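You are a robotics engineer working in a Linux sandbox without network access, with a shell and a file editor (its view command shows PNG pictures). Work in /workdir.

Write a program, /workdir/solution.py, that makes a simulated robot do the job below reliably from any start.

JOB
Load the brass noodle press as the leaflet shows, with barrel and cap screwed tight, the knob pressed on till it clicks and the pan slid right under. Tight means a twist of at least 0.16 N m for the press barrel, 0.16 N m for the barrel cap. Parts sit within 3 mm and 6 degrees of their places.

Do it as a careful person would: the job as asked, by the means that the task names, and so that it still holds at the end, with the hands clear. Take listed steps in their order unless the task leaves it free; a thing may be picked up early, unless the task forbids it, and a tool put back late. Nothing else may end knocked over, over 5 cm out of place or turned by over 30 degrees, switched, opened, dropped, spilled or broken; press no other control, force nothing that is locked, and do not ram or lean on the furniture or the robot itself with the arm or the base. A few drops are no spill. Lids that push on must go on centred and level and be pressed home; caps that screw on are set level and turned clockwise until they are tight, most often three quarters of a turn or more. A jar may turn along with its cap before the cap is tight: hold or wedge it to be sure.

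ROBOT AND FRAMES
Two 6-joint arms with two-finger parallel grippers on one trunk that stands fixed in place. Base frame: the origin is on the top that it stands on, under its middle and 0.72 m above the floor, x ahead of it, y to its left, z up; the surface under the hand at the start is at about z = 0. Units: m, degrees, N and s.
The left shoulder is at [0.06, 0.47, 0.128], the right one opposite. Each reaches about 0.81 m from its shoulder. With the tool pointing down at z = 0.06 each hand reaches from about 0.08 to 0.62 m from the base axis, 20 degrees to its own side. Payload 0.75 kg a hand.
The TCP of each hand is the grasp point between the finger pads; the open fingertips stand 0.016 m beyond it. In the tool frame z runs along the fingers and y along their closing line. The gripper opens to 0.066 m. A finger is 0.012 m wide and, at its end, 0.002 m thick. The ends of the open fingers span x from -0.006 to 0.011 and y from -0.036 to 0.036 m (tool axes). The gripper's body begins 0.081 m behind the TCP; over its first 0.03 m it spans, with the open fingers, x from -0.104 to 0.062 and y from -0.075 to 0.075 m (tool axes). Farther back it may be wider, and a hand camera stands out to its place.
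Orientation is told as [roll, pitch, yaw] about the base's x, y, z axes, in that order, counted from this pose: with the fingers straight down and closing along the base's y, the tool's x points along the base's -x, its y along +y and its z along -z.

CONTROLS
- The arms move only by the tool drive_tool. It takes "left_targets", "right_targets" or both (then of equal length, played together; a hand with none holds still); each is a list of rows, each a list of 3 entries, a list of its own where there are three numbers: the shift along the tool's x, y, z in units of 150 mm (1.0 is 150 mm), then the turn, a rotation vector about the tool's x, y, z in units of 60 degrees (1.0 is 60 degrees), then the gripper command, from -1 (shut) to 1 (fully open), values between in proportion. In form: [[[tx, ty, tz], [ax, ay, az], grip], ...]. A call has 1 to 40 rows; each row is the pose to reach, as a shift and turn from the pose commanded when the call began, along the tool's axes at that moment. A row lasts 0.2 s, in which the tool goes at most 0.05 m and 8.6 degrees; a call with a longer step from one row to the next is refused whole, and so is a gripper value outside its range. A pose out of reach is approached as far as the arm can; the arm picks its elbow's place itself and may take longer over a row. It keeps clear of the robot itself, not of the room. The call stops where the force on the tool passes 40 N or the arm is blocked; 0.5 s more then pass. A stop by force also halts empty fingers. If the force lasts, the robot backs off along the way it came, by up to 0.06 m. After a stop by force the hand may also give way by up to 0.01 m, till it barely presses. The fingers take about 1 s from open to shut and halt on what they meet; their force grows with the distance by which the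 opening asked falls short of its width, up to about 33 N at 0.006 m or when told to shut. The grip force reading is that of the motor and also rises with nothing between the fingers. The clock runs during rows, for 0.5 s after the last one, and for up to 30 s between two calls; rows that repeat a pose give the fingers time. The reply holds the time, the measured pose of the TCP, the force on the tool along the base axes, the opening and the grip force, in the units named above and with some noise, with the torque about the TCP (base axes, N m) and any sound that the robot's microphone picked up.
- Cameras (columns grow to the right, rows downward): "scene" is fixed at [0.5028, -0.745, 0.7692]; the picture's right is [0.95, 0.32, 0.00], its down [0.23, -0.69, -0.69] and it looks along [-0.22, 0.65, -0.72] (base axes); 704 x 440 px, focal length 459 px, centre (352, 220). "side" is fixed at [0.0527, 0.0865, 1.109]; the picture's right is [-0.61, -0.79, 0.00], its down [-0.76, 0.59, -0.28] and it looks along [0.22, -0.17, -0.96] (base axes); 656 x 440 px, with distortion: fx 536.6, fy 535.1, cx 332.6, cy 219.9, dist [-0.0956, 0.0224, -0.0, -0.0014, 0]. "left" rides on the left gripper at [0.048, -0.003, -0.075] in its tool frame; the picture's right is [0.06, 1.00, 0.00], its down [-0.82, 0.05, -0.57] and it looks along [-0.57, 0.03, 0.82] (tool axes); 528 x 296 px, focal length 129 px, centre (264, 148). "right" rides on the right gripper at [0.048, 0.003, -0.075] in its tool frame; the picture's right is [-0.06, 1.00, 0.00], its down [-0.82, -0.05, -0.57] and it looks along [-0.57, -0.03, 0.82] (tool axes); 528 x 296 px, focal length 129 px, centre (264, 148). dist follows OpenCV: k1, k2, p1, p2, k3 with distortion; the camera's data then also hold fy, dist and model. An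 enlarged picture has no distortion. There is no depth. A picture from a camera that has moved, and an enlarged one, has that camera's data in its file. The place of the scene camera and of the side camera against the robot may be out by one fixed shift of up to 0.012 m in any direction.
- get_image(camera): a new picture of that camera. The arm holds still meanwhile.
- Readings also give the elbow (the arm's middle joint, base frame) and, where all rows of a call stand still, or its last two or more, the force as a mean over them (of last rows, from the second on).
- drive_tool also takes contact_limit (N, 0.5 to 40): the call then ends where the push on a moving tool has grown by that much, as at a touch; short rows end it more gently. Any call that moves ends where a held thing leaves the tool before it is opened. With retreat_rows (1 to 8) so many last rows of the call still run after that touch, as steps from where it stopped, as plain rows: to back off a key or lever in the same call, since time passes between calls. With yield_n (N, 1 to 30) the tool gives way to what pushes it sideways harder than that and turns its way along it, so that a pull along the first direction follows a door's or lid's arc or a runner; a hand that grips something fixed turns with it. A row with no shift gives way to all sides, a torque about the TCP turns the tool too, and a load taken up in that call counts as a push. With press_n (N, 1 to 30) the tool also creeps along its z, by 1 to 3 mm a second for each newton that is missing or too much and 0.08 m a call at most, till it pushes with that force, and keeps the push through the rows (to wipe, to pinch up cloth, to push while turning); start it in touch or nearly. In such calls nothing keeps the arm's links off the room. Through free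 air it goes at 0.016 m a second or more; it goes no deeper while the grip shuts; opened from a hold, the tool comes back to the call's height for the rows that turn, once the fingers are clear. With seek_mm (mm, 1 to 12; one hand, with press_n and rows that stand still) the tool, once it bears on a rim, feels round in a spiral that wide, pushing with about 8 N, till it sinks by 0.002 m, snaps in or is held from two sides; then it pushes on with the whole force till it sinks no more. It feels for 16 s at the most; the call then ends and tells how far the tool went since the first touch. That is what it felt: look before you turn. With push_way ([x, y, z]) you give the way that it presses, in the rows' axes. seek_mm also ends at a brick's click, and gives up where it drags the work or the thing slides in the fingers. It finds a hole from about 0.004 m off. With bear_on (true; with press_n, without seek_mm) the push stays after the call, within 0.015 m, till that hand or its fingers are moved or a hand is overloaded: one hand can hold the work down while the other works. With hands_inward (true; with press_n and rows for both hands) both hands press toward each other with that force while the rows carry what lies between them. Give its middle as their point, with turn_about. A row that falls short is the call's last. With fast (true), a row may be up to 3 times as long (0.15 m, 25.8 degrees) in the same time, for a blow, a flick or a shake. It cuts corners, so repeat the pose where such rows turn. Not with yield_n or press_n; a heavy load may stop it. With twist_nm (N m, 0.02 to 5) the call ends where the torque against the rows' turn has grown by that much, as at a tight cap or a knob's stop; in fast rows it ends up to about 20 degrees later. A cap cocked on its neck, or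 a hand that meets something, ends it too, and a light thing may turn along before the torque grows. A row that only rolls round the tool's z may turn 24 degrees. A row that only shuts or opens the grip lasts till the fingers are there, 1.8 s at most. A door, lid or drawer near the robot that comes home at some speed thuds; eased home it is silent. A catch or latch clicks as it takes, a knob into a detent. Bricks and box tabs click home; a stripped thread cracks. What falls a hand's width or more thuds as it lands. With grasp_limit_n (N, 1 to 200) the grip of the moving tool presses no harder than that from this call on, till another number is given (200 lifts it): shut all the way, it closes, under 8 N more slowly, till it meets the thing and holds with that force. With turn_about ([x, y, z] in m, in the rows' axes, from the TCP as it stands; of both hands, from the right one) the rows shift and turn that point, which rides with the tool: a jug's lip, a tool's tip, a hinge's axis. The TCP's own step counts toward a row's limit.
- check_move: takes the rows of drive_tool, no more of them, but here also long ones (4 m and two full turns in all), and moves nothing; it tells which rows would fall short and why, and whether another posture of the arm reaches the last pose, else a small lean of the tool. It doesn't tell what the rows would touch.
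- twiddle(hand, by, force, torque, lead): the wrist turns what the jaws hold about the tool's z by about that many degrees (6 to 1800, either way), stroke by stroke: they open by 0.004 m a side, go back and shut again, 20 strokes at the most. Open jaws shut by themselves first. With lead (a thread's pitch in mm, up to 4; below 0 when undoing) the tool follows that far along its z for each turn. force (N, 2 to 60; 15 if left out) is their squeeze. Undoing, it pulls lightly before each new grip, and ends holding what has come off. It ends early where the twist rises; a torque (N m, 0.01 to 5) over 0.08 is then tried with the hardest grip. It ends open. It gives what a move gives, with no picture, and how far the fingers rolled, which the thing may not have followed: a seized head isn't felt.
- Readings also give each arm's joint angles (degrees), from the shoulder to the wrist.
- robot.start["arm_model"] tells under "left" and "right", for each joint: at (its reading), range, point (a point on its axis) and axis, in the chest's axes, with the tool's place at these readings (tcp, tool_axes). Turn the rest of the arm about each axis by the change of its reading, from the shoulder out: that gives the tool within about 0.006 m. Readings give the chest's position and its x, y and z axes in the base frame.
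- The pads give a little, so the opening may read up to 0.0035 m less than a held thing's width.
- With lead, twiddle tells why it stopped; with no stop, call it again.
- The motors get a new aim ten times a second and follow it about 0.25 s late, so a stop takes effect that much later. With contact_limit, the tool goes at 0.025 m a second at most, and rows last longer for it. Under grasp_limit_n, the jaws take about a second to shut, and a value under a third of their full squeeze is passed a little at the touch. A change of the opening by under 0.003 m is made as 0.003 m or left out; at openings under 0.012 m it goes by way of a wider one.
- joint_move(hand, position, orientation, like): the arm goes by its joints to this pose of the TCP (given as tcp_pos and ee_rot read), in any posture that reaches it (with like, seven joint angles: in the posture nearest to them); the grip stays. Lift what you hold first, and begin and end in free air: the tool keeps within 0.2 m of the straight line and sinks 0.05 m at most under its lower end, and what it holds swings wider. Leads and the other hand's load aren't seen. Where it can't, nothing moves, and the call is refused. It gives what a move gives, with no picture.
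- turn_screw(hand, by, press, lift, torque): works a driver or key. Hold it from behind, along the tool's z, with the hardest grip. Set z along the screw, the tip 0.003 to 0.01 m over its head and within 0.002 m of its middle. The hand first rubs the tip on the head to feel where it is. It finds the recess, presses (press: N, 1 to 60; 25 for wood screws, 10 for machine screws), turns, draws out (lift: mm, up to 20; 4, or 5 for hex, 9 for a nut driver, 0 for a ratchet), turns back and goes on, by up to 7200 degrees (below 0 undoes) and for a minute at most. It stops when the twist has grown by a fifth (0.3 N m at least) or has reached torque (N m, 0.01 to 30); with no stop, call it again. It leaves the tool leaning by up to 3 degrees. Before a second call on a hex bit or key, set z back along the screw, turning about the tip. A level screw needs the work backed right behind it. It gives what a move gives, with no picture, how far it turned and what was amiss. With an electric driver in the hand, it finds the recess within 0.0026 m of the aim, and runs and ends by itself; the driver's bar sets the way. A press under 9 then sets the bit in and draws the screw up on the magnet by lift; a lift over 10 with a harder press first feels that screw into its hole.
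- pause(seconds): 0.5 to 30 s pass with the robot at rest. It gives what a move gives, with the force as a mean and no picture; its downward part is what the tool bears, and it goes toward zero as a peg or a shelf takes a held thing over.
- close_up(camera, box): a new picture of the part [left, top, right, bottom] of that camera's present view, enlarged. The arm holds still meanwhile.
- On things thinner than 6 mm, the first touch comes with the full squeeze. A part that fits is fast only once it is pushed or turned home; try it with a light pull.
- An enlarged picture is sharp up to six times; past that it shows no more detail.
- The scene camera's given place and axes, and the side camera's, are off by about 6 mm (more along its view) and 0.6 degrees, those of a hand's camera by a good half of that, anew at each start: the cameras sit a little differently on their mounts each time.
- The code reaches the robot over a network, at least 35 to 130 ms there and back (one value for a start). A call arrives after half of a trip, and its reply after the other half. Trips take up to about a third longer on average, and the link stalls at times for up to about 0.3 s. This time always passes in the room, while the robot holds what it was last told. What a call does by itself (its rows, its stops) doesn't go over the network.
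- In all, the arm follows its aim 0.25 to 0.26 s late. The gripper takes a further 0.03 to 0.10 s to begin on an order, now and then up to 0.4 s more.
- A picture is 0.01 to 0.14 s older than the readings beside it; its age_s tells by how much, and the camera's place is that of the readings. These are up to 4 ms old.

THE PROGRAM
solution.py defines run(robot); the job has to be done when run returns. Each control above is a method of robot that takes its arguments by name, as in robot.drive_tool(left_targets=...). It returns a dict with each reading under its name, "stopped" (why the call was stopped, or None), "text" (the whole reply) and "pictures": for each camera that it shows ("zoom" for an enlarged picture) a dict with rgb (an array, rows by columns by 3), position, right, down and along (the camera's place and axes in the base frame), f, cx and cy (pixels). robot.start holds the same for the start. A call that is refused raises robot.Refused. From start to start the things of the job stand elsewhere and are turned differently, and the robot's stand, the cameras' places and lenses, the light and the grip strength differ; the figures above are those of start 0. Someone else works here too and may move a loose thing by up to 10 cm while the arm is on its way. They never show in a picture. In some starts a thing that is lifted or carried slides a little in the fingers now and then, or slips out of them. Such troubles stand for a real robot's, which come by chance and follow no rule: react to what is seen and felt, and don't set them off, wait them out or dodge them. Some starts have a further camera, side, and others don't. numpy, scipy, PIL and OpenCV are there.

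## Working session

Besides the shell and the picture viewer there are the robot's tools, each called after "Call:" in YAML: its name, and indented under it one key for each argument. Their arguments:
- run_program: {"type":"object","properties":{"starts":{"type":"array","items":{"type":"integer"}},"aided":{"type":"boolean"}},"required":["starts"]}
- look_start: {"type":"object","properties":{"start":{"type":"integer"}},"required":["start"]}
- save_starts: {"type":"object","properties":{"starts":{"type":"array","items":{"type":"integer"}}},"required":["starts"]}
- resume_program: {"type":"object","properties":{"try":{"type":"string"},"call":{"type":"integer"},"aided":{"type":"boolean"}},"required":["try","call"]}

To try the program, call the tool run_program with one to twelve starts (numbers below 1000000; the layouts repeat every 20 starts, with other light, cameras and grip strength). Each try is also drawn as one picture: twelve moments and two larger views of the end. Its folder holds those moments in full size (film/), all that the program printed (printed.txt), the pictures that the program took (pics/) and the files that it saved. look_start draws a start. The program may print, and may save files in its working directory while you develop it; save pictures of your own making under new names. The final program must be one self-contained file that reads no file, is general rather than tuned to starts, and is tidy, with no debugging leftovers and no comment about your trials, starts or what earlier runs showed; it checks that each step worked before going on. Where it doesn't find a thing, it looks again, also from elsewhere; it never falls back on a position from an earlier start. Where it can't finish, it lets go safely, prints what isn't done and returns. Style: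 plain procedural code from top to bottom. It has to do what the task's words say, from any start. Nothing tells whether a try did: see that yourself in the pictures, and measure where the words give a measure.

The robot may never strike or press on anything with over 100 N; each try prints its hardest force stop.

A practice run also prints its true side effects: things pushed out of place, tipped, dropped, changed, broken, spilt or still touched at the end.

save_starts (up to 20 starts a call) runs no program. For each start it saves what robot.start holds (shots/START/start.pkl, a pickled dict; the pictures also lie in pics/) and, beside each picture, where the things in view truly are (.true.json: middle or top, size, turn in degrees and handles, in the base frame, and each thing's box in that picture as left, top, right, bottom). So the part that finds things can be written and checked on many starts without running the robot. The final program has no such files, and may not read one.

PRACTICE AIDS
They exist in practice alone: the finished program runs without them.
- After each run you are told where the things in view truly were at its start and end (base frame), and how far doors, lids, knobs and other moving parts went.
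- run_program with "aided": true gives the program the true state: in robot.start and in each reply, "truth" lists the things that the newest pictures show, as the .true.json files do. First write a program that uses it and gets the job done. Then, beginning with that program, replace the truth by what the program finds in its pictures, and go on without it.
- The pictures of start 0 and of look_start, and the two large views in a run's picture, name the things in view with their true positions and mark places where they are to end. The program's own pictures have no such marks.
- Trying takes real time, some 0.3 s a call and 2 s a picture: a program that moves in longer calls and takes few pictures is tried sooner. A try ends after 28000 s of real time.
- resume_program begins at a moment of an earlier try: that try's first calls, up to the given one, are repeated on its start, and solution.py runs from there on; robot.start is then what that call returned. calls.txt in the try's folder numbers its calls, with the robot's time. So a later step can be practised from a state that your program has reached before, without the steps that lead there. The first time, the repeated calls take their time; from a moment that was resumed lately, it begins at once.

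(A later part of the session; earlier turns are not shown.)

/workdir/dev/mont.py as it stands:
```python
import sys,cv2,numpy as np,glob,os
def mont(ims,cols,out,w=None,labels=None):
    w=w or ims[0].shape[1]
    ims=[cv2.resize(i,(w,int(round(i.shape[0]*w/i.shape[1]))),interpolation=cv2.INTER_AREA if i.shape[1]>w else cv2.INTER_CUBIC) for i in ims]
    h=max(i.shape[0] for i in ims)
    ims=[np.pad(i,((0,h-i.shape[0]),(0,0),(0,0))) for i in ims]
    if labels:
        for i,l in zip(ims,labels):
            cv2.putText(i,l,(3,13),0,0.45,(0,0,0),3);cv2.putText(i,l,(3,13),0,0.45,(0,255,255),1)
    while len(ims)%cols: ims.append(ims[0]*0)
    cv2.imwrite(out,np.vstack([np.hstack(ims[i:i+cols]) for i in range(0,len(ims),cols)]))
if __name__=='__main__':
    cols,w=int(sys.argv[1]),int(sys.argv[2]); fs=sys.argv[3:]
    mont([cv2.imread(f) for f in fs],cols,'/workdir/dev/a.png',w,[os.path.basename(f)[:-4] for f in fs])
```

Call:
run_program:
  starts: [40,41,43,44]
  aided: true

```text
start 40: the program ran to its end; ended at 609 s after 602 calls; force stops 0; side effects: none; picture: runs/035_start40/film.png
truly, at the start (base frame, m): die cup middle [0.118, -0.005, 0.009], turned 62.0 degrees; pandan dough middle [0.218, 0.289, 0.023], turned 11.0 degrees; piston middle [0.164, -0.271, 0.044], turned 170.0 degrees; catch pan middle [0.469, -0.33, 0.02], turned 157.0 degrees; press barrel middle [0.478, 0.2, 0.026], turned 30.0 degrees; barrel cap middle [0.316, -0.121, 0.009], turned -36.0 degrees; push knob middle [0.478, -0.156, 0.016], turned -50.0 degrees; flat dough saucer middle [0.29, 0.35, 0.003], turned -90.0 degrees; leaflet middle [0.681, 0.077, 0.133], turned -86.0 degrees
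truly, at the end (base frame, m): die cup middle [0.38, 0.05, 0.099], turned 113.0 degrees; pandan dough middle [0.38, 0.05, 0.116], turned 8.0 degrees; piston middle [0.164, -0.271, 0.044], turned 170.0 degrees; catch pan middle [0.469, -0.33, 0.02], turned 157.0 degrees; press barrel middle [0.38, 0.05, 0.13], turned -164.0 degrees; barrel cap middle [0.316, -0.121, 0.009], turned -36.0 degrees; push knob middle [0.478, -0.156, 0.016], turned -50.0 degrees; flat dough saucer middle [0.29, 0.35, 0.003], turned -90.0 degrees
Trying again: the barrel sits 3.4 mm and 0.1 degrees off its place.
Trying again: the barrel slipped out of the fingers.
Trying again: the barrel is nowhere to be seen.
Trying again: the barrel is nowhere to be seen.
Trying again: the barrel is nowhere to be seen.
Giving up: the barrel could not be fitted. Not done: barrel, piston, cap, knob, pan

start 41: the program ran to its end; ended at 799 s after 823 calls; force stops 0; side effects: none; picture: runs/035_start41/film.png
truly, at the start (base frame, m): die cup middle [0.183, 0.201, 0.009], turned 157.0 degrees; pandan dough middle [0.039, -0.082, 0.023], turned -102.0 degrees; piston middle [0.124, 0.083, 0.044], turned 42.0 degrees; catch pan middle [0.332, -0.373, 0.02], turned 180.0 degrees; press barrel middle [0.311, 0.057, 0.026], turned 93.0 degrees; barrel cap middle [0.024, -0.2, 0.009], turned 178.0 degrees; push knob middle [0.14, -0.241, 0.016], turned 57.0 degrees; leaflet middle [0.479, -0.05, 0.133], turned -87.0 degrees; flat dough saucer middle [0.09, 0.25, 0.003], turned -90.0 degrees; colander middle [0.47, 0.39, 0.063], turned -82.0 degrees
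truly, at the end (base frame, m): die cup middle [0.18, -0.05, 0.099], turned 135.0 degrees; pandan dough middle [0.181, -0.05, 0.116], turned -88.0 degrees; piston middle [0.18, -0.049, 0.182], turned 31.0 degrees; catch pan middle [0.215, -0.257, 0.02], turned -90.0 degrees; press barrel middle [0.18, -0.05, 0.13], turned 72.0 degrees; barrel cap middle [0.18, -0.05, 0.169], turned 150.0 degrees; push knob middle [0.18, -0.049, 0.23], turned 63.0 degrees; colander middle [0.47, 0.39, 0.063], turned -82.0 degrees; flat dough saucer middle [0.09, 0.25, 0.003], turned -90.0 degrees
Trying again: the die cup slipped out of the fingers.
Trying again: the pan is not where it was.
Trying again: the right arm has no free way.
Trying again: the right arm has no free way.
Trying again: the right arm has no free way.
Trying again: the right arm has no free way.
Giving up: the pan could not be fitted. Not done: pan

start 43: the program ran to its end; ended at 656 s after 672 calls; force stops 0; side effects: none; picture: runs/035_start43/film.png
truly, at the start (base frame, m): die cup middle [0.442, 0.082, 0.009], turned -133.0 degrees; pandan dough middle [0.411, 0.389, 0.023], turned 63.0 degrees; piston middle [0.196, -0.21, 0.044], turned -25.0 degrees; catch pan middle [0.347, -0.259, 0.02], turned -134.0 degrees; press barrel middle [0.333, 0.26, 0.026], turned 15.0 degrees; barrel cap middle [0.321, -0.034, 0.009], turned -140.0 degrees; push knob middle [0.125, -0.097, 0.016], turned 167.0 degrees; flat dough saucer middle [0.24, 0.4, 0.003], turned -90.0 degrees; leaflet middle [0.634, 0.059, 0.133], turned -90.0 degrees
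truly, at the end (base frame, m): die cup middle [0.33, 0.1, 0.099], turned -162.0 degrees; pandan dough middle [0.33, 0.101, 0.116], turned 67.0 degrees; piston middle [0.195, -0.211, 0.044], turned -24.0 degrees; catch pan middle [0.347, -0.259, 0.02], turned -134.0 degrees; press barrel middle [0.33, 0.1, 0.13], turned 104.0 degrees; barrel cap middle [0.321, -0.034, 0.009], turned -140.0 degrees; push knob middle [0.125, -0.097, 0.016], turned 167.0 degrees; flat dough saucer middle [0.24, 0.4, 0.003], turned -90.0 degrees
Trying again: the die cup does not show in the fingers.
Trying again: the die cup does not show in the fingers.
Trying again: the die cup does not show in the fingers.
Trying again: the dough is not where it was.
Trying again: the fingers missed the piston.
Trying again: the fingers missed the piston.
Trying again: the piston is not where it was.
Trying again: the piston is not where it was.
Trying again: the piston is not where it was.
Giving up: the piston could not be fitted. Not done: piston, cap, knob, pan

start 44: the program ran to its end; ended at 713 s after 779 calls; force stops 0; side effects: none; picture: runs/035_start44/film.png
truly, at the start (base frame, m): die cup middle [0.128, 0.111, 0.009], turned -25.0 degrees; pandan dough middle [0.195, 0.1, 0.023], turned 5.0 degrees; piston middle [0.514, -0.098, 0.044], turned 40.0 degrees; catch pan middle [0.251, -0.366, 0.02], turned -145.0 degrees; press barrel middle [0.386, 0.139, 0.026], turned -136.0 degrees; barrel cap middle [0.199, -0.11, 0.009], turned 91.0 degrees; push knob middle [0.265, -0.157, 0.016], turned 174.0 degrees; flat dough saucer middle [0.29, 0.25, 0.003], turned -90.0 degrees; leaflet middle [0.686, -0.034, 0.133], turned -92.0 degrees
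truly, at the end (base frame, m): die cup middle [0.38, -0.05, 0.099], turned -59.0 degrees; pandan dough middle [0.38, -0.051, 0.116], turned 13.0 degrees; piston middle [0.38, -0.05, 0.182], turned 43.0 degrees; catch pan middle [0.352, -0.049, 0.034], turned -90.0 degrees; press barrel middle [0.38, -0.05, 0.13], turned 75.0 degrees; barrel cap middle [0.38, -0.05, 0.169], turned 56.0 degrees; push knob middle [0.38, -0.05, 0.23], turned 177.0 degrees; flat dough saucer middle [0.29, 0.25, 0.003], turned -90.0 degrees
Trying again: the die cup is not where it was.
The press is loaded.
```

```bash
cd /workdir && cat > dev/lg.sh <<'EOF'
#!/bin/bash
# usage: lg.sh run from_call to_call [all]
f=$(ls -d /workdir/runs/$1*)/log.txt
awk -v a=$2 -v b=$3 '{n=substr($1,2)+0; if (n>=a && n<=b) print}' $f | if [ -z "$4" ]; then grep -v "fit work\|push \[0. 0. 0.\]\|checkpoint"; else cat; fi | sed -E 's/ sd \[.*//; s/ +/ /g; s/np.float64//g' | cut -c1-${W:-170}
EOF
chmod +x dev/lg.sh; dev/lg.sh 035_start40 0 1000 | grep -v "creep\| fit [dk]" | tail -32; ls runs/035_start40/ov* | head -30
```

```text
[176 172s] fit barrel 0.87 n97 moved [ 0.35 -0.04 0.52] [-0.26 0.44 0.21]
[178 173s] fit barrel 0.89 n96 moved [-0.24 0.07 -0.01] [-0.15 0.26 -0.2 ]
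[184 177s] fit barrel 0.89 n100 moved [-0.11 0.03 0.1 ] [-0.11 0.17 -0.1 ]
[192 182s] fit barrel 0.80 n102 moved [ 0.04 -0.23 -0.24] [-0.09 0.16 0.03]
[197 187s] GRASP barrel left opening 45.3 est [ 98.57 149.39 25.15] truth ([0.478, 0.2, 0.026], 95, 33.0) tilt 27
[243 216s] fit barrel 0.71 n181 moved [-1.37 -0.02 0.02] [-0.66 1.78 0.09]
[243 216s] fit barrel 0.69 n182 moved [ 0.47 1.4 -0.12] [ 0.51 0.61 -0.05]
[243 216s] INSPECT barrel [-1.37 -0.03 0.02] 1.9 truth ([0.38, 0.05, 0.136], 0, -164.0)
[274 251s] stroke 315 deg, twist max 0.10 last [0.07 0.1 0.09 0.05 0.07]
[303 279s] stroke 315 deg, twist max 0.11 last [0.06 0.07 0.07 0.08 0.1 ]
[332 306s] stroke 315 deg, twist max 0.10 last [0.08 0.07 0.06 0.08 0.05]
[353 324s] stroke 141 deg, twist max 0.60 last [0.32 0.34 0.38 0.36 0.6 ]
[357 327s] fit barrel 0.47 n209 moved [-0.5 0.15 0.72] [0.09 0.75 0.01]
[357 327s] fit barrel 0.48 n199 moved [ 1.48 0.07 -2.65] [ 0.65 -1.72 -0.29]
[357 327s] INSPECT barrel [0.11 0.05 3.37] 0.1 truth ([0.38, 0.05, 0.13], 0, -164.0)
[357 327s] PRINT Trying again: the barrel sits 3.4 mm and 0.1 degrees off its place.
[365 338s] PLAN barrel left 15 22.5 None 0.5s
[367 340s] fit barrel 0.51 n91 moved [ 3.7 -3.97 -2.82] [0.25 0.1 0.46]
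[369 341s] fit barrel 0.57 n98 moved [-0.52 0.27 -0.64] [0.68 0.15 2.11]
[374 344s] fit barrel 0.56 n103 moved [-0.11 0.38 0.46] [0.19 0.06 0.93]
[382 350s] fit barrel 0.62 n91 moved [-0.4 0.04 0.26] [0.09 0.22 3.19]
[387 355s] GRASP barrel left opening 43.7 est [ 0.04 -0.1 130.62] truth ([0.38, 0.05, 0.13], 0, -164.0) tilt 22
[390 359s] <drive_tool> left joints allow a turn about the tool's z of: [170.0, -170.0] | stopped in row 3 (left hand): the held thing left the tool; the commanded pose i
[390 359s] PRINT Trying again: the barrel slipped out of the fingers.
[458 425s] SURVEY {'barrel': None} stand [381.82 48.78]
[458 425s] PRINT Trying again: the barrel is nowhere to be seen.
[526 505s] SURVEY {'barrel': None} stand [381.82 48.78]
[526 505s] PRINT Trying again: the barrel is nowhere to be seen.
[594 589s] SURVEY {'barrel': None} stand [381.82 48.78]
[594 589s] PRINT Trying again: the barrel is nowhere to be seen.
[602 609s] PRINT Giving up: the barrel could not be fitted. Not done: barrel, piston, cap, knob, pan
[602 609s] END cpu 91
runs/035_start40/ov_001_243_barrel_70.jpg
runs/035_start40/ov_002_243_barrel_70.jpg
runs/035_start40/ov_003_243_barrel_70.jpg
runs/035_start40/ov_004_243_barrel_69.jpg
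runs/035_start40/ov_005_243_barrel_69.jpg
runs/035_start40/ov_006_243_barrel_69.jpg
runs/035_start40/ov_007_355_work_81.jpg
runs/035_start40/ov_008_357_barrel_47.jpg
runs/035_start40/ov_009_357_barrel_47.jpg
runs/035_start40/ov_010_357_barrel_47.jpg
runs/035_start40/ov_011_357_barrel_48.jpg
runs/035_start40/ov_012_357_barrel_48.jpg
runs/035_start40/ov_013_357_barrel_48.jpg
runs/035_start40/ov_014_367_barrel_51.jpg
runs/035_start40/ov_015_369_barrel_57.jpg
runs/035_start40/ov_016_374_barrel_55.jpg
runs/035_start40/ov_017_382_barrel_61.jpg
runs/035_start40/ov_018_389_work_07.jpg
runs/035_start40/ov_019_389_work_39.jpg
runs/035_start40/ov_020_438_barrel_04.jpg
runs/035_start40/ov_021_438_barrel_04.jpg
runs/035_start40/ov_022_438_barrel_04.jpg
runs/035_start40/ov_023_438_barrel_04.jpg
runs/035_start40/ov_024_438_barrel_04.jpg
runs/035_start40/ov_025_438_barrel_04.jpg
runs/035_start40/ov_026_438_barrel_10.jpg
runs/035_start40/ov_027_438_barrel_10.jpg
runs/035_start40/ov_028_438_barrel_10.jpg
runs/035_start40/ov_029_438_barrel_08.jpg
runs/035_start40/ov_030_438_barrel_08.jpg
```

```bash
cd /workdir && python3 dev/mont.py 3 620 runs/035_start40/ov_00[89]* runs/035_start40/ov_01[0-3]*
```

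```text
(no output)
```

View /workdir/dev/a.png

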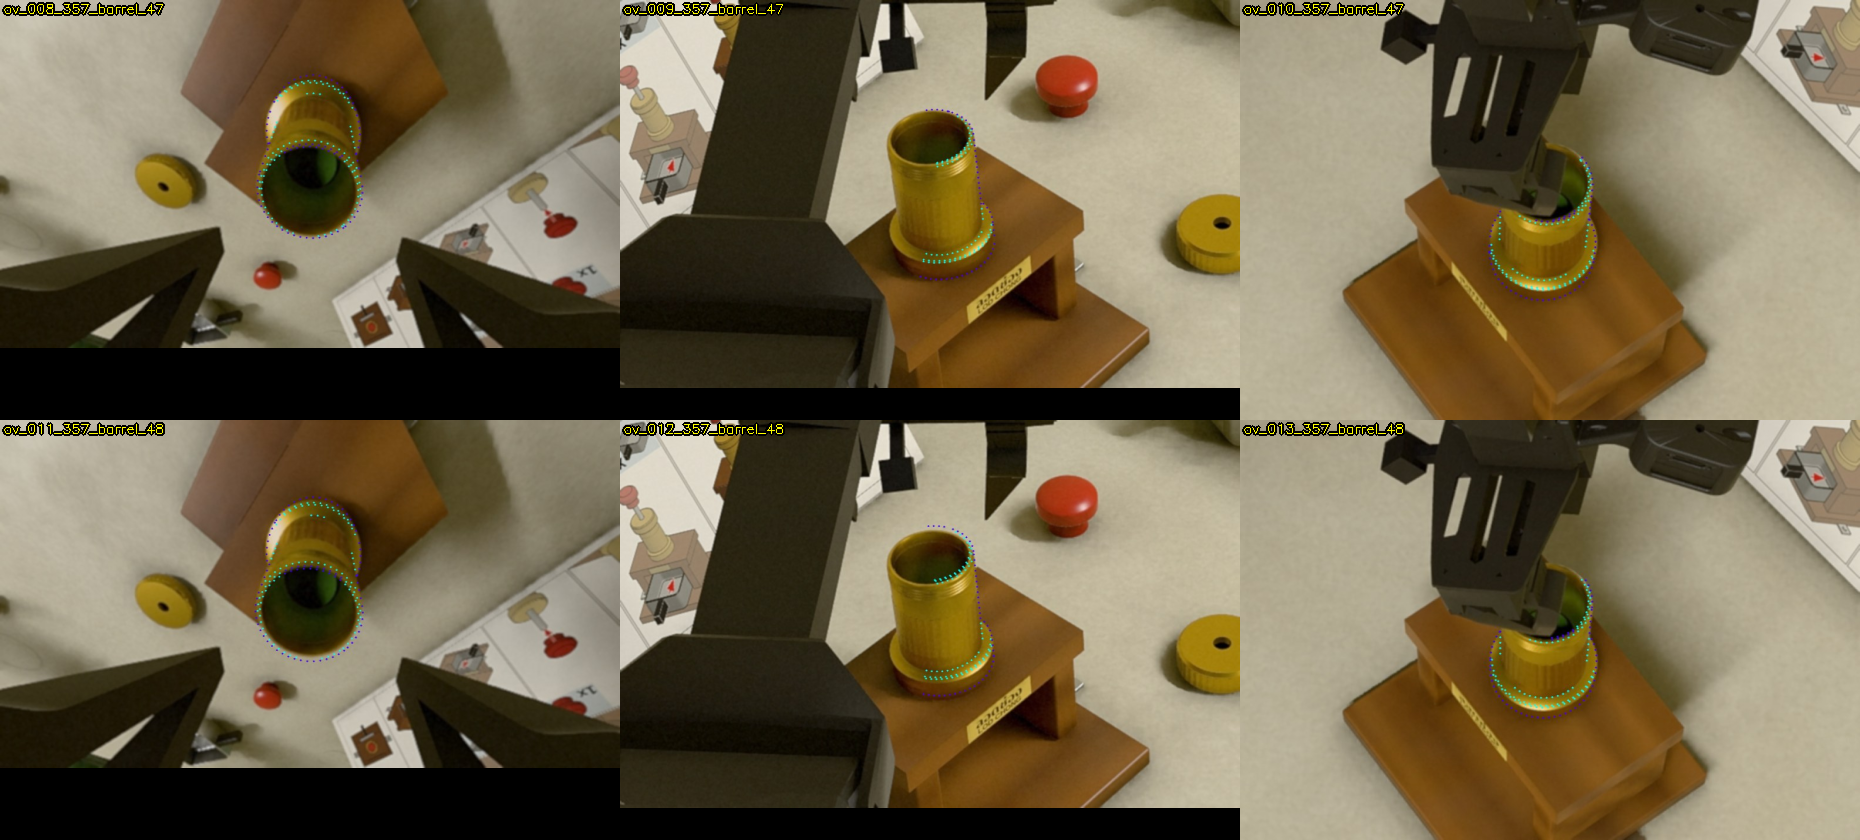

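```bash
cd /workdir && dev/lg.sh 035_start41 50 140 | grep -v "creep" | head -24; echo ...; dev/lg.sh 035_start41 690 1000 | tail -32; grep slip -B2 runs/035_start41/log.txt | cut -c1-400
```

```text
[52 64s] SURVEY {'leaflet': ([457.0, -55.0, 134.0], 30), 'colander': ([466.0, 383.0, 62.0], 0), 'barrel': ([310.0, 53.0, 25.0], 95), 'cap': ([22.0, -203.0, 9.0], 0), 'die
[52 64s] ===== die cup cpu 18
[52 64s] PLAN die cup left 13 7.499999999999999 None 1.1s
[54 82s] fit die cup 0.75 n98 moved [ 0.06 -1.08 -3.85] [0.19 0.1 1.27]
[56 83s] fit die cup 0.83 n100 moved [-0.9 0.38 4.21] [-0. -0.03 0.15]
[60 86s] fit die cup 0.76 n101 moved [-0.08 0.16 0.39] [0.02 0.01 1.78]
[65 89s] fit die cup 0.75 n100 moved [-0.13 -0.33 0.15] [-0.01 -0.03 2.04]
[70 94s] GRASP die cup left opening 36.0 est [ 3.46 250.13 9.06] truth ([0.183, 0.201, 0.009], 0, 156.0) tilt 7
[73 98s] <drive_tool> left joints allow a turn about the tool's z of: [170.0, -170.0] | stopped in row 6 (left hand): the held thing left the tool; the commanded pose is 
[73 98s] PRINT Trying again: the die cup slipped out of the fingers.
[101 126s] SURVEY {'die cup': ([169.0, 153.0, 8.0], 0)} stand [178.5 -53.12]
[101 126s] PLAN die cup left 13 7.499999999999999 None 1.2s
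[103 130s] fit die cup 0.72 n98 moved [-0.54 -0.57 -0.03] [ 0.11 0.01 -0.74]
[105 132s] fit die cup 0.77 n98 moved [-0.3 -0.03 0.61] [ 0.02 -0.09 0.06]
[109 134s] fit die cup 0.73 n100 moved [-0.09 -0.24 0.31] [0.01 0.1 1.96]
[114 137s] fit die cup 0.67 n101 moved [ 0.13 -0.01 0.17] [0.01 0.13 0.91]
[119 142s] GRASP die cup left opening 37.0 est [ -9.82 203.63 9.25] truth ([0.171, 0.155, 0.009], 0, 148.0) tilt 8
...
[702 644s] push [ 0 0 -14] read [2.5, 7.3, 14.7] None
[706 646s] push [ 0 0 -18] read [2.3, 7.0, 15.4] None
[710 648s] push [ 0 0 -22] read [1.8, 7.0, 16.3] None
[714 649s] <drive_tool> right joints allow a turn about the tool's z of: [180.0, -160.0] | heard: snap stopped=None
[714 649s] push [ 0 0 -26] read [1.7, 7.3, 24.1] snap
[725 664s] fit knob 0.72 n367 moved [-0.38 0.44 0.37] [-0.71 1.24 0.89]
[725 664s] fit knob 0.72 n365 moved [-1.52 1.4 -0.91] [-6.51 4.45 -0.63]
[725 664s] INSPECT knob [-0.38 0.44 0.37] 1.4 truth ([0.18, -0.049, 0.23], 0, 63.0)
[725 664s] DONE knob truth ([0.18, -0.049, 0.23], 0, 63.0)
[725 664s] ===== pan cpu 61
[725 664s] PLAN pan right 15 22.5 None 0.2s
[727 669s] fit pan 0.80 n150 moved [-1.29 1.85 -1.7 ] [ 0.13 -0.07 0.12]
[729 670s] fit pan 0.06 n107 moved [-1.04 -0.73 0.42] [ 0.07 0. -2.71]
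[729 670s] PRINT Trying again: the pan is not where it was.
[757 699s] SURVEY {'pan': ([407.0, -388.0, 19.0], 0)} stand [178.5 -53.12]
[757 699s] PLAN pan right 14 14.999999999999998 None 0.1s
[759 705s] fit pan 0.71 n140 moved [-1.22 2.23 -4.11] [ 0.45 -0.04 -0.73]
[761 707s] fit pan 0.67 n108 moved [ 0.11 -2.47 3.76] [-0.07 0.22 0.38]
[765 710s] creep [-1.68 3.94 10.5 ] -> [ 0.27 -0.76 -0.55] rot [-1.32 -0.77 0.17] in 4 elbow 111
[766 710s] fit pan 0.80 n100 moved [-0.47 -1.59 0.86] [-0.39 0.14 -0.41]
[774 717s] creep [ 0.25 0.67 26.09] -> [ 0.45 0.81 -4.7 ] rot [-0.98 -0.71 0.33] in 8 elbow 113
[775 717s] fit pan 0.81 n158 moved [ 0.62 -1.96 0.86] [-0.43 -0.15 -0.07]
[779 720s] creep [-0.18 2.58 2.88] -> [-0.52 -0.55 0.38] rot [-1.25 -0.66 0.6 ] in 4 elbow 114
[780 721s] GRASP pan right opening 13.4 est [ 228.97 -314.15 20.52] truth ([0.408, -0.37, 0.02], 0, 180.0) tilt 6
[782 723s] PRINT Trying again: the right arm has no free way.
[789 738s] PRINT Trying again: the right arm has no free way.
[796 753s] PRINT Trying again: the right arm has no free way.
[803 767s] PRINT Trying again: the right arm has no free way.
[810 779s] PRINT Giving up: the pan could not be fitted. Not done: pan
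[820 790s] creep [-0.68 -0.39 14.92] -> [-0.36 1.02 5.21] rot [ 0.06 -0.07 -0.55] in 6 elbow 138
[823 799s] END cpu 90
[72 96s]  fit work 0.74 n92 moved [ 1.46 -1.09 -0.66] [0.7  0.2  0.12] sd [0.08 0.13 0.24 0.33 0.4  1.06]
[73 98s]   <drive_tool> left joints allow a turn about the tool's z of: [170.0, -170.0] | stopped in row 6 (left hand): the held thing left the tool; the commanded pose is now the measured one stopped=stopped in row 6 (left hand): the held thing left the tool; the commanded pose is now the measured one
[73 98s] PRINT Trying again: the die cup slipped out of the fingers.
```

```bash
cd /workdir && dev/lg.sh 035_start43 50 130 all| head -40; echo ...; dev/lg.sh 035_start43 440 1000 | tail -42; ls runs/035_start43/ | grep ov_ | tr '\n' ' '
```

```text
[52 62s] SURVEY {'leaflet': ([613.0, 54.0, 135.0], 29), 'colander': ([620.0, 530.0, 62.0], 0), 'barrel': ([334.0, 256.0, 26.0], 95), 'cap': ([320.0, -37.0, 9.0], 0), 'die
[52 62s] checkpoint survey
[52 62s] ===== die cup cpu 18
[52 62s] PLAN die cup left 12 0.0 None 0.6s
[54 80s] fit die cup 0.78 n98 moved [-0.54 -0.81 -0.62] [ 0.08 0.16 -0.11]
[56 82s] fit die cup 0.92 n100 moved [-0.68 0.04 0.63] [-0.03 -0.05 1.32]
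[61 86s] creep [ 3.65 0.82 13.98] -> [0.12 0.91 0.3 ] rot [-0.37 0.59 -1.13] in 5 elbow 55
[62 86s] fit die cup 0.88 n99 moved [-0.21 -0.09 -0.06] [ 0.02 -0.12 -2.87]
[66 89s] creep [ 0.36 1.01 13.42] -> [-0.46 0.13 0.06] rot [-0.56 0.95 1.7 ] in 4 elbow 56
[67 89s] fit die cup 0.86 n100 moved [ 0.1 -0.12 0.21] [-0.02 -0.18 0.26]
[70 92s] creep [-0.51 0.25 7.86] -> [-0.19 -0.02 0.55] rot [-0.59 1.04 1.48] in 3 elbow 57
[71 93s] GRASP die cup left opening 36.1 est [111.75 -18.35 8.55] truth ([0.442, 0.082, 0.009], 0, -133.0) tilt 1
[73 95s] fit work 0.82 n79 moved [ 0.72 -0.54 3.05] [-0.02 0.12 0.03]
[75 98s] fit work 0.93 n168 moved [ 0.48 -0.35 0.5 ] [-0.17 0.25 -0.11]
[76 98s] fit work 0.78 n258 moved [-0.39 -0.68 0.85] [-0.03 0.14 0.07]
[77 98s] fit work 0.69 n125 moved [ 0.03 -0.03 0.17] [ 0.07 -0.09 0.06]
[77 98s] fit work 0.57 n132 moved [ 1.01 0.27 -0.33] [ 0.59 0.4 -0. ]
[77 98s] fit work 0.58 n132 moved [ 1. 0.31 -0.35] [ 0.26 0.29 -0.04]
[83 104s] creep [ 0.22 -0.62 6.93] -> [0.62 0.39 0.05] rot [-0.3 -0.01 0.05] in 5 elbow 79
[84 104s] fit work 0.90 n157 moved [ 0.35 -0.45 0.33] [-0.09 0.21 -0.15]
[85 104s] fit work 0.78 n242 moved [-0.38 -0.63 0.8 ] [-0.02 0.13 0.08]
[86 104s] fit work 0.69 n96 moved [ 0.04 -0.03 0.14] [ 0.07 -0.08 0.06]
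[86 104s] fit work 0.52 n127 moved [-0.08 -0.01 0.39] [0.17 0.53 0.02]
[86 104s] fit work 0.52 n127 moved [-0.1 -0.03 0.41] [0.2 0.59 0.03]
[96 113s] creep [ 0.52 0.49 15.6 ] -> [-0.57 0.09 2.52] rot [-0.89 0.36 0.4 ] in 10 elbow 82
[97 113s] fit work 0.88 n125 moved [ 0.41 -0.47 0.38] [-0.17 0.26 -0.2 ]
[98 113s] fit work 0.78 n204 moved [-0.38 -0.64 0.8 ] [-0.02 0.13 0.07]
[99 113s] fit work 0.76 n84 moved [-0. -0. 0.29] [ 0.09 -0.08 0.09]
[99 113s] fit work 0.25 n54 moved [ 0.28 0.02 -0.24] [-0.67 -0.2 -0.02]
[99 113s] fit work 0.30 n56 moved [ 0.24 -0.02 -0.25] [-0.92 -0.33 0.06]
[99 113s] PRINT Trying again: the die cup does not show in the fingers.
[100 115s] push [0. 0. 0.] read [1.0, -1.7, -2.4] None
[103 118s] push [0. 0. 0.] read [-1.9, -0.6, -3.4] None
[108 123s] fit work 0.91 n162 moved [ 0.49 -0.51 0.4 ] [-0.12 0.26 -0.15]
[109 123s] fit work 0.77 n268 moved [-0.37 -0.64 0.82] [-0.03 0.14 0.07]
[110 123s] fit work 0.67 n100 moved [ 0.04 -0.04 0.23] [ 0.08 -0.07 0.06]
[110 123s] fit work 0.53 n128 moved [-0.17 -0.25 -0.23] [0.48 0.28 0.06]
[110 123s] fit work 0.53 n127 moved [-0.19 -0.17 -0.3 ] [-0.02 0.01 -0.1 ]
[113 127s] creep [0.16 0.25 5.73] -> [-0.25 0.81 -0.27] rot [ 0.13 0.1 -0.2 ] in 2 elbow 80
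[114 127s] fit work 0.89 n156 moved [ 0.34 -0.39 0.43] [-0.16 0.25 -0.15]
...
[497 453s] fit barrel 0.44 n191 moved [ 1.07 0.1 -1.43] [-0.46 -0.86 0.42]
[497 453s] INSPECT barrel [-0.57 0.2 0.06] 0.9 truth ([0.33, 0.1, 0.13], 0, 104.0)
[497 453s] DONE barrel truth ([0.33, 0.1, 0.13], 0, 104.0)
[497 453s] ===== piston cpu 49
[497 453s] PLAN piston left 18 45.0 None 0.7s
[499 458s] fit piston 0.76 n151 moved [ 5.1 -19.93 -8.1 ] [-0.08 0.13 -2.98]
[501 459s] fit piston 0.41 n193 moved [ 1.12 -0.3 -0.6 ] [ 0.07 0.04 -0.61]
[505 462s] creep [-0.2 0.04 17.94] -> [-1.18 -0.54 0.45] rot [ 0.06 -0.33 0.4 ] in 4 elbow 41
[506 462s] fit piston 0.43 n231 moved [ 0.13 -0.13 0.5 ] [0.04 0.11 0.09]
[512 467s] creep [-1.46 -0.36 28.02] -> [0.25 0.32 0.42] rot [-0.45 -1.25 0.41] in 6 elbow 46
[513 467s] fit piston 0.49 n293 moved [-0.81 -0.44 -0.3 ] [0.06 0.05 0.89]
[517 470s] creep [0.99 0.82 8.73] -> [ 0.14 0.15 -0.05] rot [-0.56 -0.9 -0.36] in 4 elbow 47
[518 472s] GRASP piston left opening 3.6 est [-128.31 -331.65 36.45] truth ([0.196, -0.21, 0.044], 0, -24.0) tilt 46
[518 472s] PRINT Trying again: the fingers missed the piston.
[546 502s] SURVEY {'piston': ([193.0, -213.0, 45.0], 0)} stand [330.25 96.81]
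[546 502s] PLAN piston left 18 45.0 None 0.6s
[548 509s] fit piston 0.75 n157 moved [ 2.24 -18.03 -7.99] [-0.14 0.25 1.66]
[550 511s] fit piston 0.43 n201 moved [-1.1 -0.91 -0.4 ] [ 0.14 -0.04 -0.13]
[554 514s] creep [ 2.98 3.03 15.08] -> [-0.23 0.15 -0.5 ] rot [-0.36 1.54 0.51] in 4 elbow 41
[555 514s] fit piston 0.42 n236 moved [ 1.16 -0.65 -0.99] [ 0.03 0.01 -1.31]
[561 519s] creep [-1.41 0.85 28.61] -> [-0.28 0.25 0.24] rot [-1.1 0.99 1.93] in 6 elbow 46
[562 519s] fit piston 0.44 n297 moved [-0.6 -0.52 0.14] [ 0.11 0. -0.02]
[566 522s] creep [0.32 0.91 8.1 ] -> [-1.74 -0.08 -1.41] rot [-1.28 1.32 1.35] in 4 elbow 47
[567 524s] GRASP piston left opening 3.4 est [-129.64 -333.52 35.77] truth ([0.196, -0.211, 0.044], 1, -24.0) tilt 46
[567 524s] PRINT Trying again: the fingers missed the piston.
[595 554s] SURVEY {'piston': ([193.0, -214.0, 45.0], 0)} stand [330.25 96.81]
[595 554s] PLAN piston left 18 45.0 None 0.6s
[597 560s] fit piston 0.71 n152 moved [ 2.39 -17.73 -8.01] [-0.06 0.06 -0.84]
[599 562s] fit piston 0.07 n198 moved [ 0.66 -0.05 -0. ] [ 0.04 -0.02 1.49]
[599 562s] PRINT Trying again: the piston is not where it was.
[627 592s] SURVEY {'piston': ([193.0, -214.0, 45.0], 0)} stand [330.25 96.81]
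[627 592s] PLAN piston left 18 45.0 None 0.6s
[629 599s] fit piston 0.73 n153 moved [ 4.93 -17.68 -8.31] [-0.07 0.16 0.72]
[631 600s] fit piston 0.38 n189 moved [0.06 1.53 0.67] [ 0.13 0.07 -0.18]
[631 600s] PRINT Trying again: the piston is not where it was.
[659 630s] SURVEY {'piston': ([193.0, -214.0, 45.0], 0)} stand [330.25 96.81]
[659 630s] PLAN piston left 18 45.0 None 0.6s
[661 637s] fit piston 0.70 n153 moved [ 4.64 -17.28 -7.93] [-0.04 -0.02 2.34]
[663 639s] fit piston 0.40 n199 moved [ 0.64 -0.29 -0.22] [-0.05 0.14 -0.39]
[663 639s] PRINT Trying again: the piston is not where it was.
[671 650s] PRINT Giving up: the piston could not be fitted. Not done: piston, cap, knob, pan
[672 656s] END cpu 63
ov_001_86_work_51.jpg ov_002_86_work_51.jpg ov_003_86_work_51.jpg ov_004_86_work_51.jpg ov_005_86_work_51.jpg ov_006_86_work_51.jpg ov_007_97_work_87.jpg ov_008_99_work_24.jpg ov_009_99_work_24.jpg ov_010_99_work_24.jpg ov_011_99_work_29.jpg ov_012_99_work_29.jpg ov_013_99_work_29.jpg ov_014_116_work_50.jpg ov_015_116_work_50.jpg ov_016_116_work_50.jpg ov_017_116_work_48.jpg ov_018_116_work_48.jpg ov_019_116_work_48.jpg ov_020_127_work_89.jpg ov_021_129_work_26.jpg ov_022_129_work_26.jpg ov_023_129_work_26.jpg ov_024_129_work_26.jpg ov_025_129_work_26.jpg ov_026_129_work_26.jpg ov_027_147_work_48.jpg ov_028_147_work_48.jpg ov_029_147_work_48.jpg ov_030_147_work_45.jpg ov_031_147_work_45.jpg ov_032_147_work_45.jpg ov_033_158_work_89.jpg ov_034_160_work_31.jpg ov_035_160_work_31.jpg ov_036_160_work_31.jpg ov_037_160_work_32.jpg ov_038_160_work_32.jpg ov_039_160_work_32.jpg ov_040_190_work_35.jpg ov_041_190_work_35.jpg ov_042_190_work_35.jpg ov_043_190_work_34.jpg ov_044_190_work_34.jpg ov_045_190_work_34.jpg ov_046_195_die_cup_73.jpg ov_047_195_die_cup_73.jpg ov_048_195_die_cup_73.jpg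 ov_049_195_die_cup_75.jpg ov_050_195_die_cup_75.jpg ov_051_195_die_cup_75.jpg ov_052_198_dough_94.jpg ov_053_200_dough_93.jpg ov_054_204_dough_00.jpg ov_055_497_barrel_54.jpg ov_056_497_barrel_54.jpg ov_057_497_barrel_54.jpg ov_058_497_barrel_43.jpg ov_059_497_barrel_43.jpg ov_060_497_barrel_43.jpg ov_061_499_piston_76.jpg ov_062_501_piston_41.jpg ov_063_506_piston_43.jpg ov_064_513_piston_48.jpg ov_065_546_piston_37.jpg ov_066_546_piston_37.jpg ov_067_546_piston_31.jpg ov_068_546_piston_31.jpg ov_069_546_piston_19.jpg ov_070_546_piston_19.jpg ov_071_546_piston_19.jpg ov_072_546_piston_88.jpg ov_073_546_piston_88.jpg ov_074_546_piston_88.jpg ov_075_546_piston_44.jpg ov_076_546_piston_44.jpg ov_077_546_piston_10.jpg ov_078_546_piston_10.jpg ov_079_546_piston_10.jpg ov_080_548_piston_75.jpg ov_081_550_piston_42.jpg ov_082_555_piston_42.jpg ov_083_562_piston_43.jpg ov_084_595_piston_40.jpg ov_085_595_piston_40.jpg ov_086_595_piston_31.jpg ov_087_595_piston_31.jpg ov_088_595_piston_20.jpg ov_089_595_piston_20.jpg ov_090_595_piston_20.jpg ov_091_595_piston_39.jpg ov_092_595_piston_39.jpg ov_093_595_piston_86.jpg ov_094_595_piston_86.jpg ov_095_595_piston_86.jpg ov_096_595_piston_36.jpg ov_097_595_piston_36.jpg ov_098_597_piston_70.jpg ov_099_599_piston_06.jpg ov_100_627_piston_32.jpg ov_101_627_piston_32.jpg ov_102_627_piston_33.jpg ov_103_627_piston_33.jpg ov_104_627_piston_20.jpg ov_105_627_piston_20.jpg ov_106_627_piston_20.jpg ov_107_627_piston_41.jpg ov_108_627_piston_41.jpg ov_109_627_piston_42.jpg ov_110_627_piston_42.jpg ov_111_627_piston_87.jpg ov_112_627_piston_87.jpg ov_113_627_piston_87.jpg ov_114_629_piston_73.jpg ov_115_631_piston_38.jpg ov_116_659_piston_39.jpg ov_117_659_piston_39.jpg ov_118_659_piston_32.jpg ov_119_659_piston_32.jpg ov_120_659_piston_21.jpg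 ov_121_659_piston_21.jpg ov_122_659_piston_21.jpg ov_123_659_piston_44.jpg ov_124_659_piston_44.jpg ov_125_659_piston_86.jpg ov_126_659_piston_86.jpg ov_127_659_piston_86.jpg ov_128_659_piston_19.jpg ov_129_659_piston_19.jpg ov_130_661_piston_70.jpg ov_131_663_piston_39.jpg 
```

```bash
cd /workdir/runs/035_start43 && python3 ../../dev/mont.py 3 620 ov_00[89]* ov_010* ov_06[124]* ov_07[234]*
```

```text
(no output)
```

View /workdir/dev/a.png

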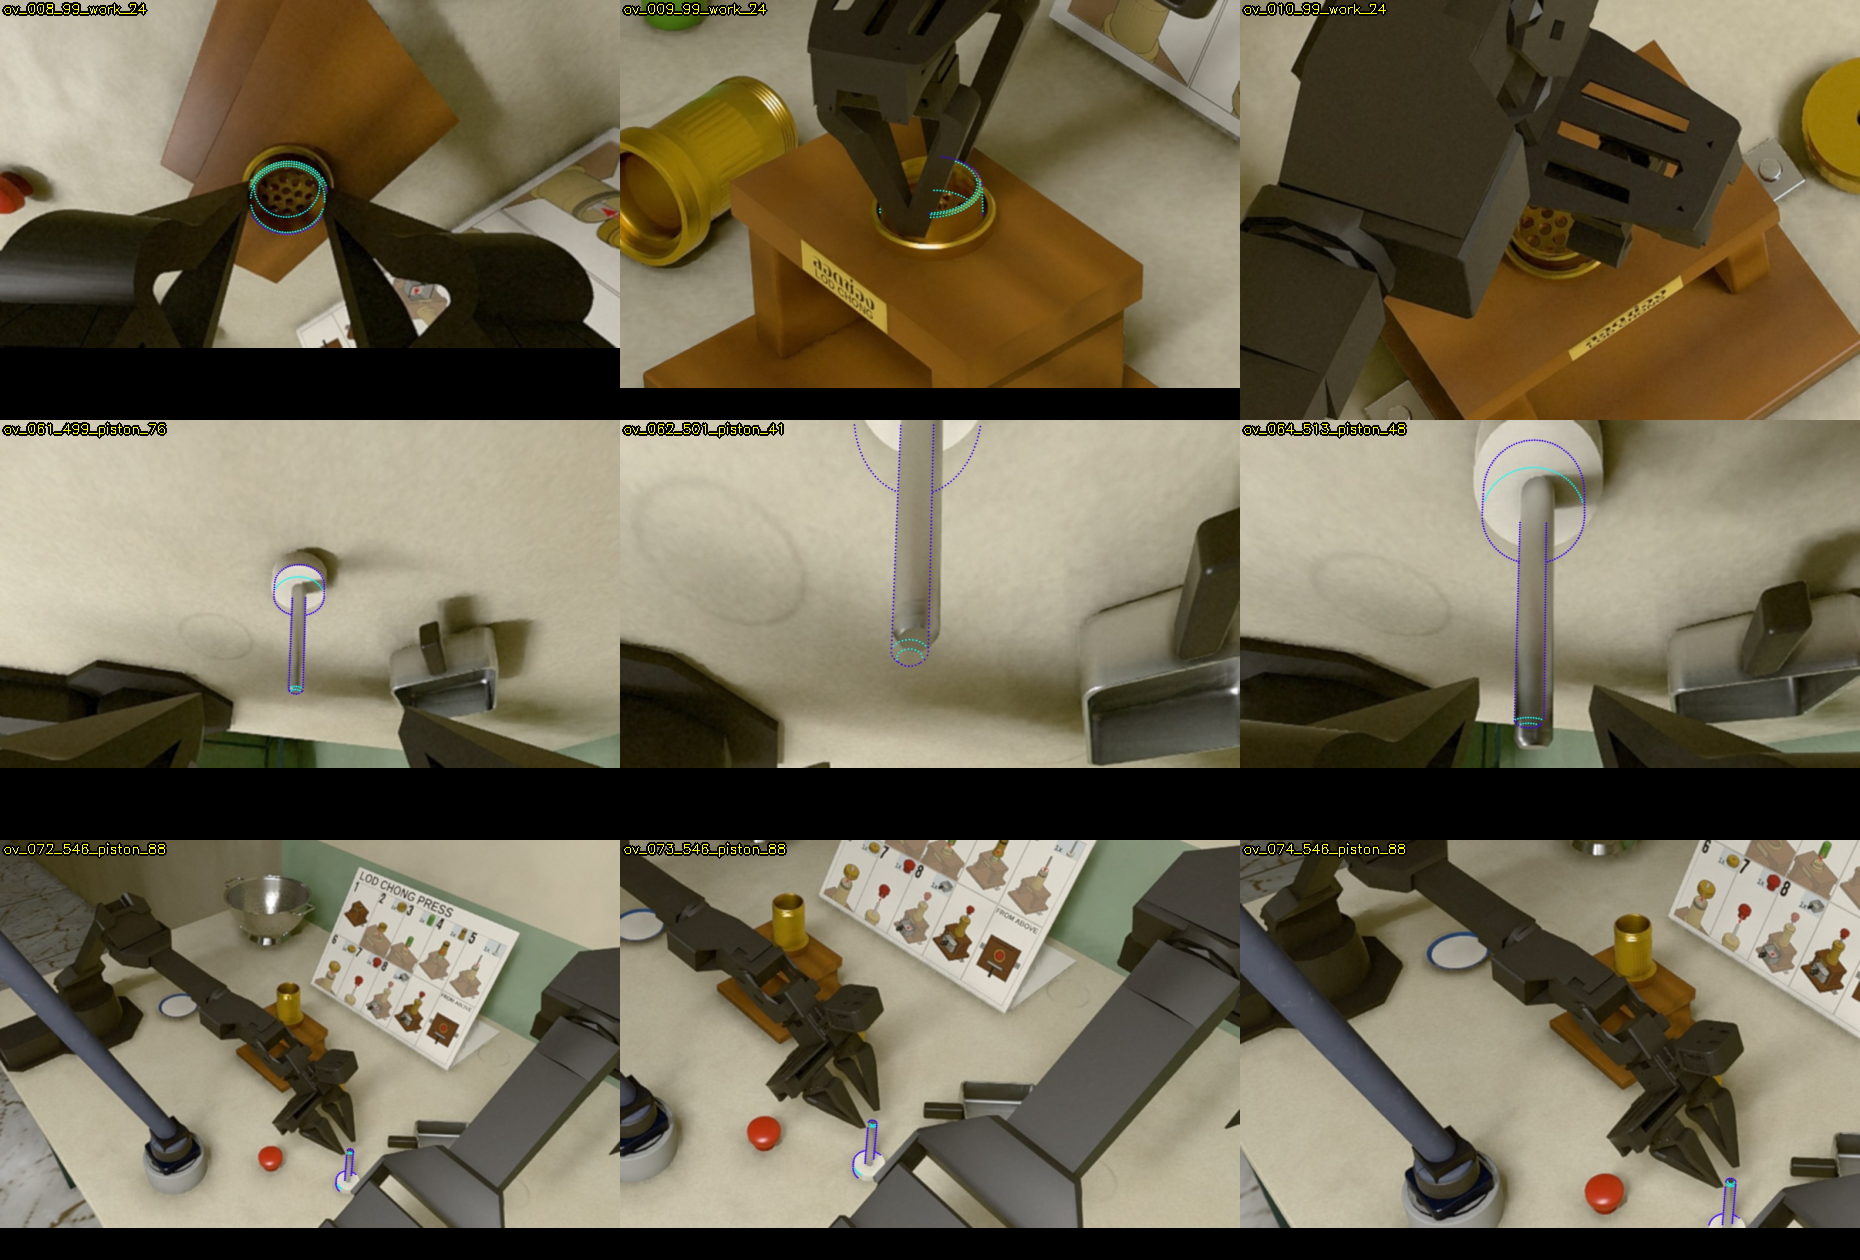

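```bash
cd /workdir && cat runs/035_start43/pics/499_zoom.json | head -c 700; echo; grep -l . runs/034*/log.txt runs/035*/log.txt | while read f; do echo $f; grep "fit piston\|GRASP piston" $f | head -6 | cut -c1-150; done; cat dev/mont.py; ls runs/035_start43/pics | head -5; ls runs/035_start43/*.pkl
```

```text
runs/034_start42/log.txt
[367 381s]  fit piston 0.80 n143 moved [  2.23   9.22 -11.95] [ 0.19 -0.01 -1.11] sd [0.3  0.99 1.75 0.38 0.26 7.12]
[369 382s]  fit piston 0.64 n252 moved [-0.5  -4.15  5.49] [-0.22  0.17  0.36] sd [0.15 0.31 0.65 0.25 0.17 4.94]
[373 385s]  fit piston 0.62 n253 moved [-0.02  0.13  0.79] [ 0.03 -0.06  0.12] sd [0.15 0.33 0.64 0.27 0.17 5.04]
[381 391s]  fit piston 0.51 n276 moved [-0.02 -0.66  1.09] [ 0.26 -0.16  0.8 ] sd [0.18 0.42 0.55 0.3  0.16 5.79]
[385 395s] GRASP piston right opening 8.6 est [-196.59 -191.19   39.79] truth ([0.131, -0.195, 0.044], 1, 1.0) tilt 20
[422 423s]  fit piston 0.74 n327 moved [0.67 0.07 1.04] [ 0.19  0.09 -0.1 ] sd [0.14 0.12 0.28 0.23 0.22 1.65]
runs/035_start40/log.txt
runs/035_start41/log.txt
[392 385s]  fit piston 0.89 n139 moved [-2.02 -0.68 -0.18] [0.14 0.1  0.75] sd [0.14 0.54 1.44 0.3  0.2  6.02]
[394 386s]  fit piston 0.89 n234 moved [ 0.06 -0.91  0.89] [ 0.08 -0.05  0.62] sd [0.06 0.2  0.55 0.17 0.09 3.44]
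[399 390s]  fit piston 0.91 n243 moved [-0.13 -0.26 -0.16] [ 0.04 -0.01  0.56] sd [0.06 0.19 0.48 0.18 0.09 3.44]
[406 394s]  fit piston 0.92 n261 moved [-0.23 -0.17  0.28] [ 0.16  0.05 -0.3 ] sd [0.06 0.18 0.36 0.2  0.09 3.5 ]
[411 399s] GRASP piston right opening 8.7 est [-55.78 131.75  45.24] truth ([0.121, 0.083, 0.044], 0, 42.0) tilt 15
[446 423s]  fit piston 0.77 n336 moved [-0.11  0.28  0.69] [ 0.87 -0.47 -0.22] sd [0.17 0.15 0.24 0.19 0.18 1.65]
runs/035_start43/log.txt
[499 458s]  fit piston 0.76 n151 moved [  5.1  -19.93  -8.1 ] [-0.08  0.13 -2.98] sd [0.34 1.13 1.06 0.44 0.3  7.57]
[501 459s]  fit piston 0.41 n193 moved [ 1.12 -0.3  -0.6 ] [ 0.07  0.04 -0.61] sd [0.36 1.28 1.17 0.39 0.21 8.25]
[506 462s]  fit piston 0.43 n231 moved [ 0.13 -0.13  0.5 ] [0.04 0.11 0.09] sd [0.25 0.82 0.66 0.37 0.2  7.71]
[513 467s]  fit piston 0.49 n293 moved [-0.81 -0.44 -0.3 ] [0.06 0.05 0.89] sd [0.17 0.41 0.37 0.4  0.2  6.62]
[518 472s] GRASP piston left opening 3.6 est [-128.31 -331.65   36.45] truth ([0.196, -0.21, 0.044], 0, -24.0) tilt 46
[548 509s]  fit piston 0.75 n157 moved [  2.24 -18.03  -7.99] [-0.14  0.25  1.66] sd [0.32 1.11 1.08 0.44 0.29 7.52]
runs/035_start44/log.txt
[362 358s]  fit piston 0.88 n143 moved [-0.33  1.01  1.46] [0.14 0.06 0.52] sd [0.61 0.51 1.51 0.29 0.31 6.24]
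[364 359s]  fit piston 0.95 n227 moved [0.48 0.24 0.72] [ 0.22 -0.33  0.49] sd [0.2  0.19 0.61 0.18 0.19 3.68]
[369 362s]  fit piston 0.94 n244 moved [ 0.02 -0.05 -0.02] [ 0.07 -0.12 -0.54] sd [0.2  0.18 0.49 0.18 0.19 3.72]
[376 367s]  fit piston 0.95 n266 moved [ 0.08 -0.12 -0.27] [ 0.06 -0.   -0.02] sd [0.18 0.16 0.35 0.18 0.2  3.69]
[381 372s] GRASP piston right opening 8.8 est [134.97 -47.36  46.06] truth ([0.513, -0.096, 0.044], 1, 40.0) tilt 23
[413 395s]  fit piston 0.89 n274 moved [-0.07  0.27  1.25] [0.2  0.05 0.05] sd [0.18 0.15 0.27 0.21 0.23 1.7 ]
import sys,cv2,numpy as np,glob,os
def mont(ims,cols,out,w=None,labels=None):
    w=w or ims[0].shape[1]
    ims=[cv2.resize(i,(w,int(round(i.shape[0]*w/i.shape[1]))),interpolation=cv2.INTER_AREA if i.shape[1]>w else cv2.INTER_CUBIC) for i in ims]
    h=max(i.shape[0] for i in ims)
    ims=[np.pad(i,((0,h-i.shape[0]),(0,0),(0,0))) for i in ims]
    if labels:
        for i,l in zip(ims,labels):
            cv2.putText(i,l,(3,13),0,0.45,(0,0,0),3);cv2.putText(i,l,(3,13),0,0.45,(0,255,255),1)
    while len(ims)%cols: ims.append(ims[0]*0)
    cv2.imwrite(out,np.vstack([np.hstack(ims[i:i+cols]) for i in range(0,len(ims),cols)]))
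if __name__=='__main__':
    cols,w=int(sys.argv[1]),int(sys.argv[2]); fs=sys.argv[3:]
    mont([cv2.imread(f) for f in fs],cols,'/workdir/dev/a.png',w,[os.path.basename(f)[:-4] for f in fs])
000_left.json
000_left.png
000_right.json
000_right.png
000_scene.json
runs/035_start43/ck_barrel.pkl
runs/035_start43/ck_bearings.pkl
runs/035_start43/ck_die_cup.pkl
runs/035_start43/ck_dough.pkl
runs/035_start43/ck_survey.pklcat: runs/035_start43/pics/499_zoom.json: No such file or directory
```

```bash
cd /workdir && for r in runs/034* runs/035*; do echo $r $(ls $r/pics/*.png | wc -l) $(ls $r/pics/*.png | sed 's/.*\///; s/_.*//' | sort -n | tail -1); done; ls runs/035_start43/pics/*.png | sed 's/.*\///; s/_.*//' | tr '\n' ' '; ls runs/02[12]*/pics/*.png | sed 's/.*\///; s/_.*//' | tr '\n' ' '
```

```text
runs/034_start42 314 1082
runs/035_start40 238 639
runs/035_start41 214 864
runs/035_start43 221 711
runs/035_start44 215 827
000 000 000 000 006 007 008 010 013 015 018 020 023 025 028 030 033 035 038 039 040 041 042 043 044 045 047 048 051 052 056 057 059 060 065 067 074 079 086 089 090 091 099 100 101 113 114 115 126 127 128 132 133 134 147 148 149 159 160 161 166 167 168 180 181 182 192 193 194 199 200 201 213 214 215 218 219 220 224 226 230 240 241 242 243 244 245 247 248 251 252 255 256 258 259 263 265 270 277 284 287 288 289 293 294 295 306 307 308 311 312 313 318 319 320 339 340 341 344 345 346 348 351 356 364 371 374 375 376 378 379 380 389 390 391 392 393 394 397 398 399 410 411 412 415 416 417 419 536 537 538 541 543 548 555 570 571 572 573 574 575 577 578 580 581 584 585 587 588 592 594 599 606 620 621 622 623 624 625 628 629 631 632 635 636 638 639 642 644 654 655 656 657 658 659 661 662 664 665 668 669 671 672 676 678 687 688 689 690 691 692 694 695 697 698 701 702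 704 705 709 711 405 407 411 418 424 426 427 428 431 432 433 449 450 451 
```

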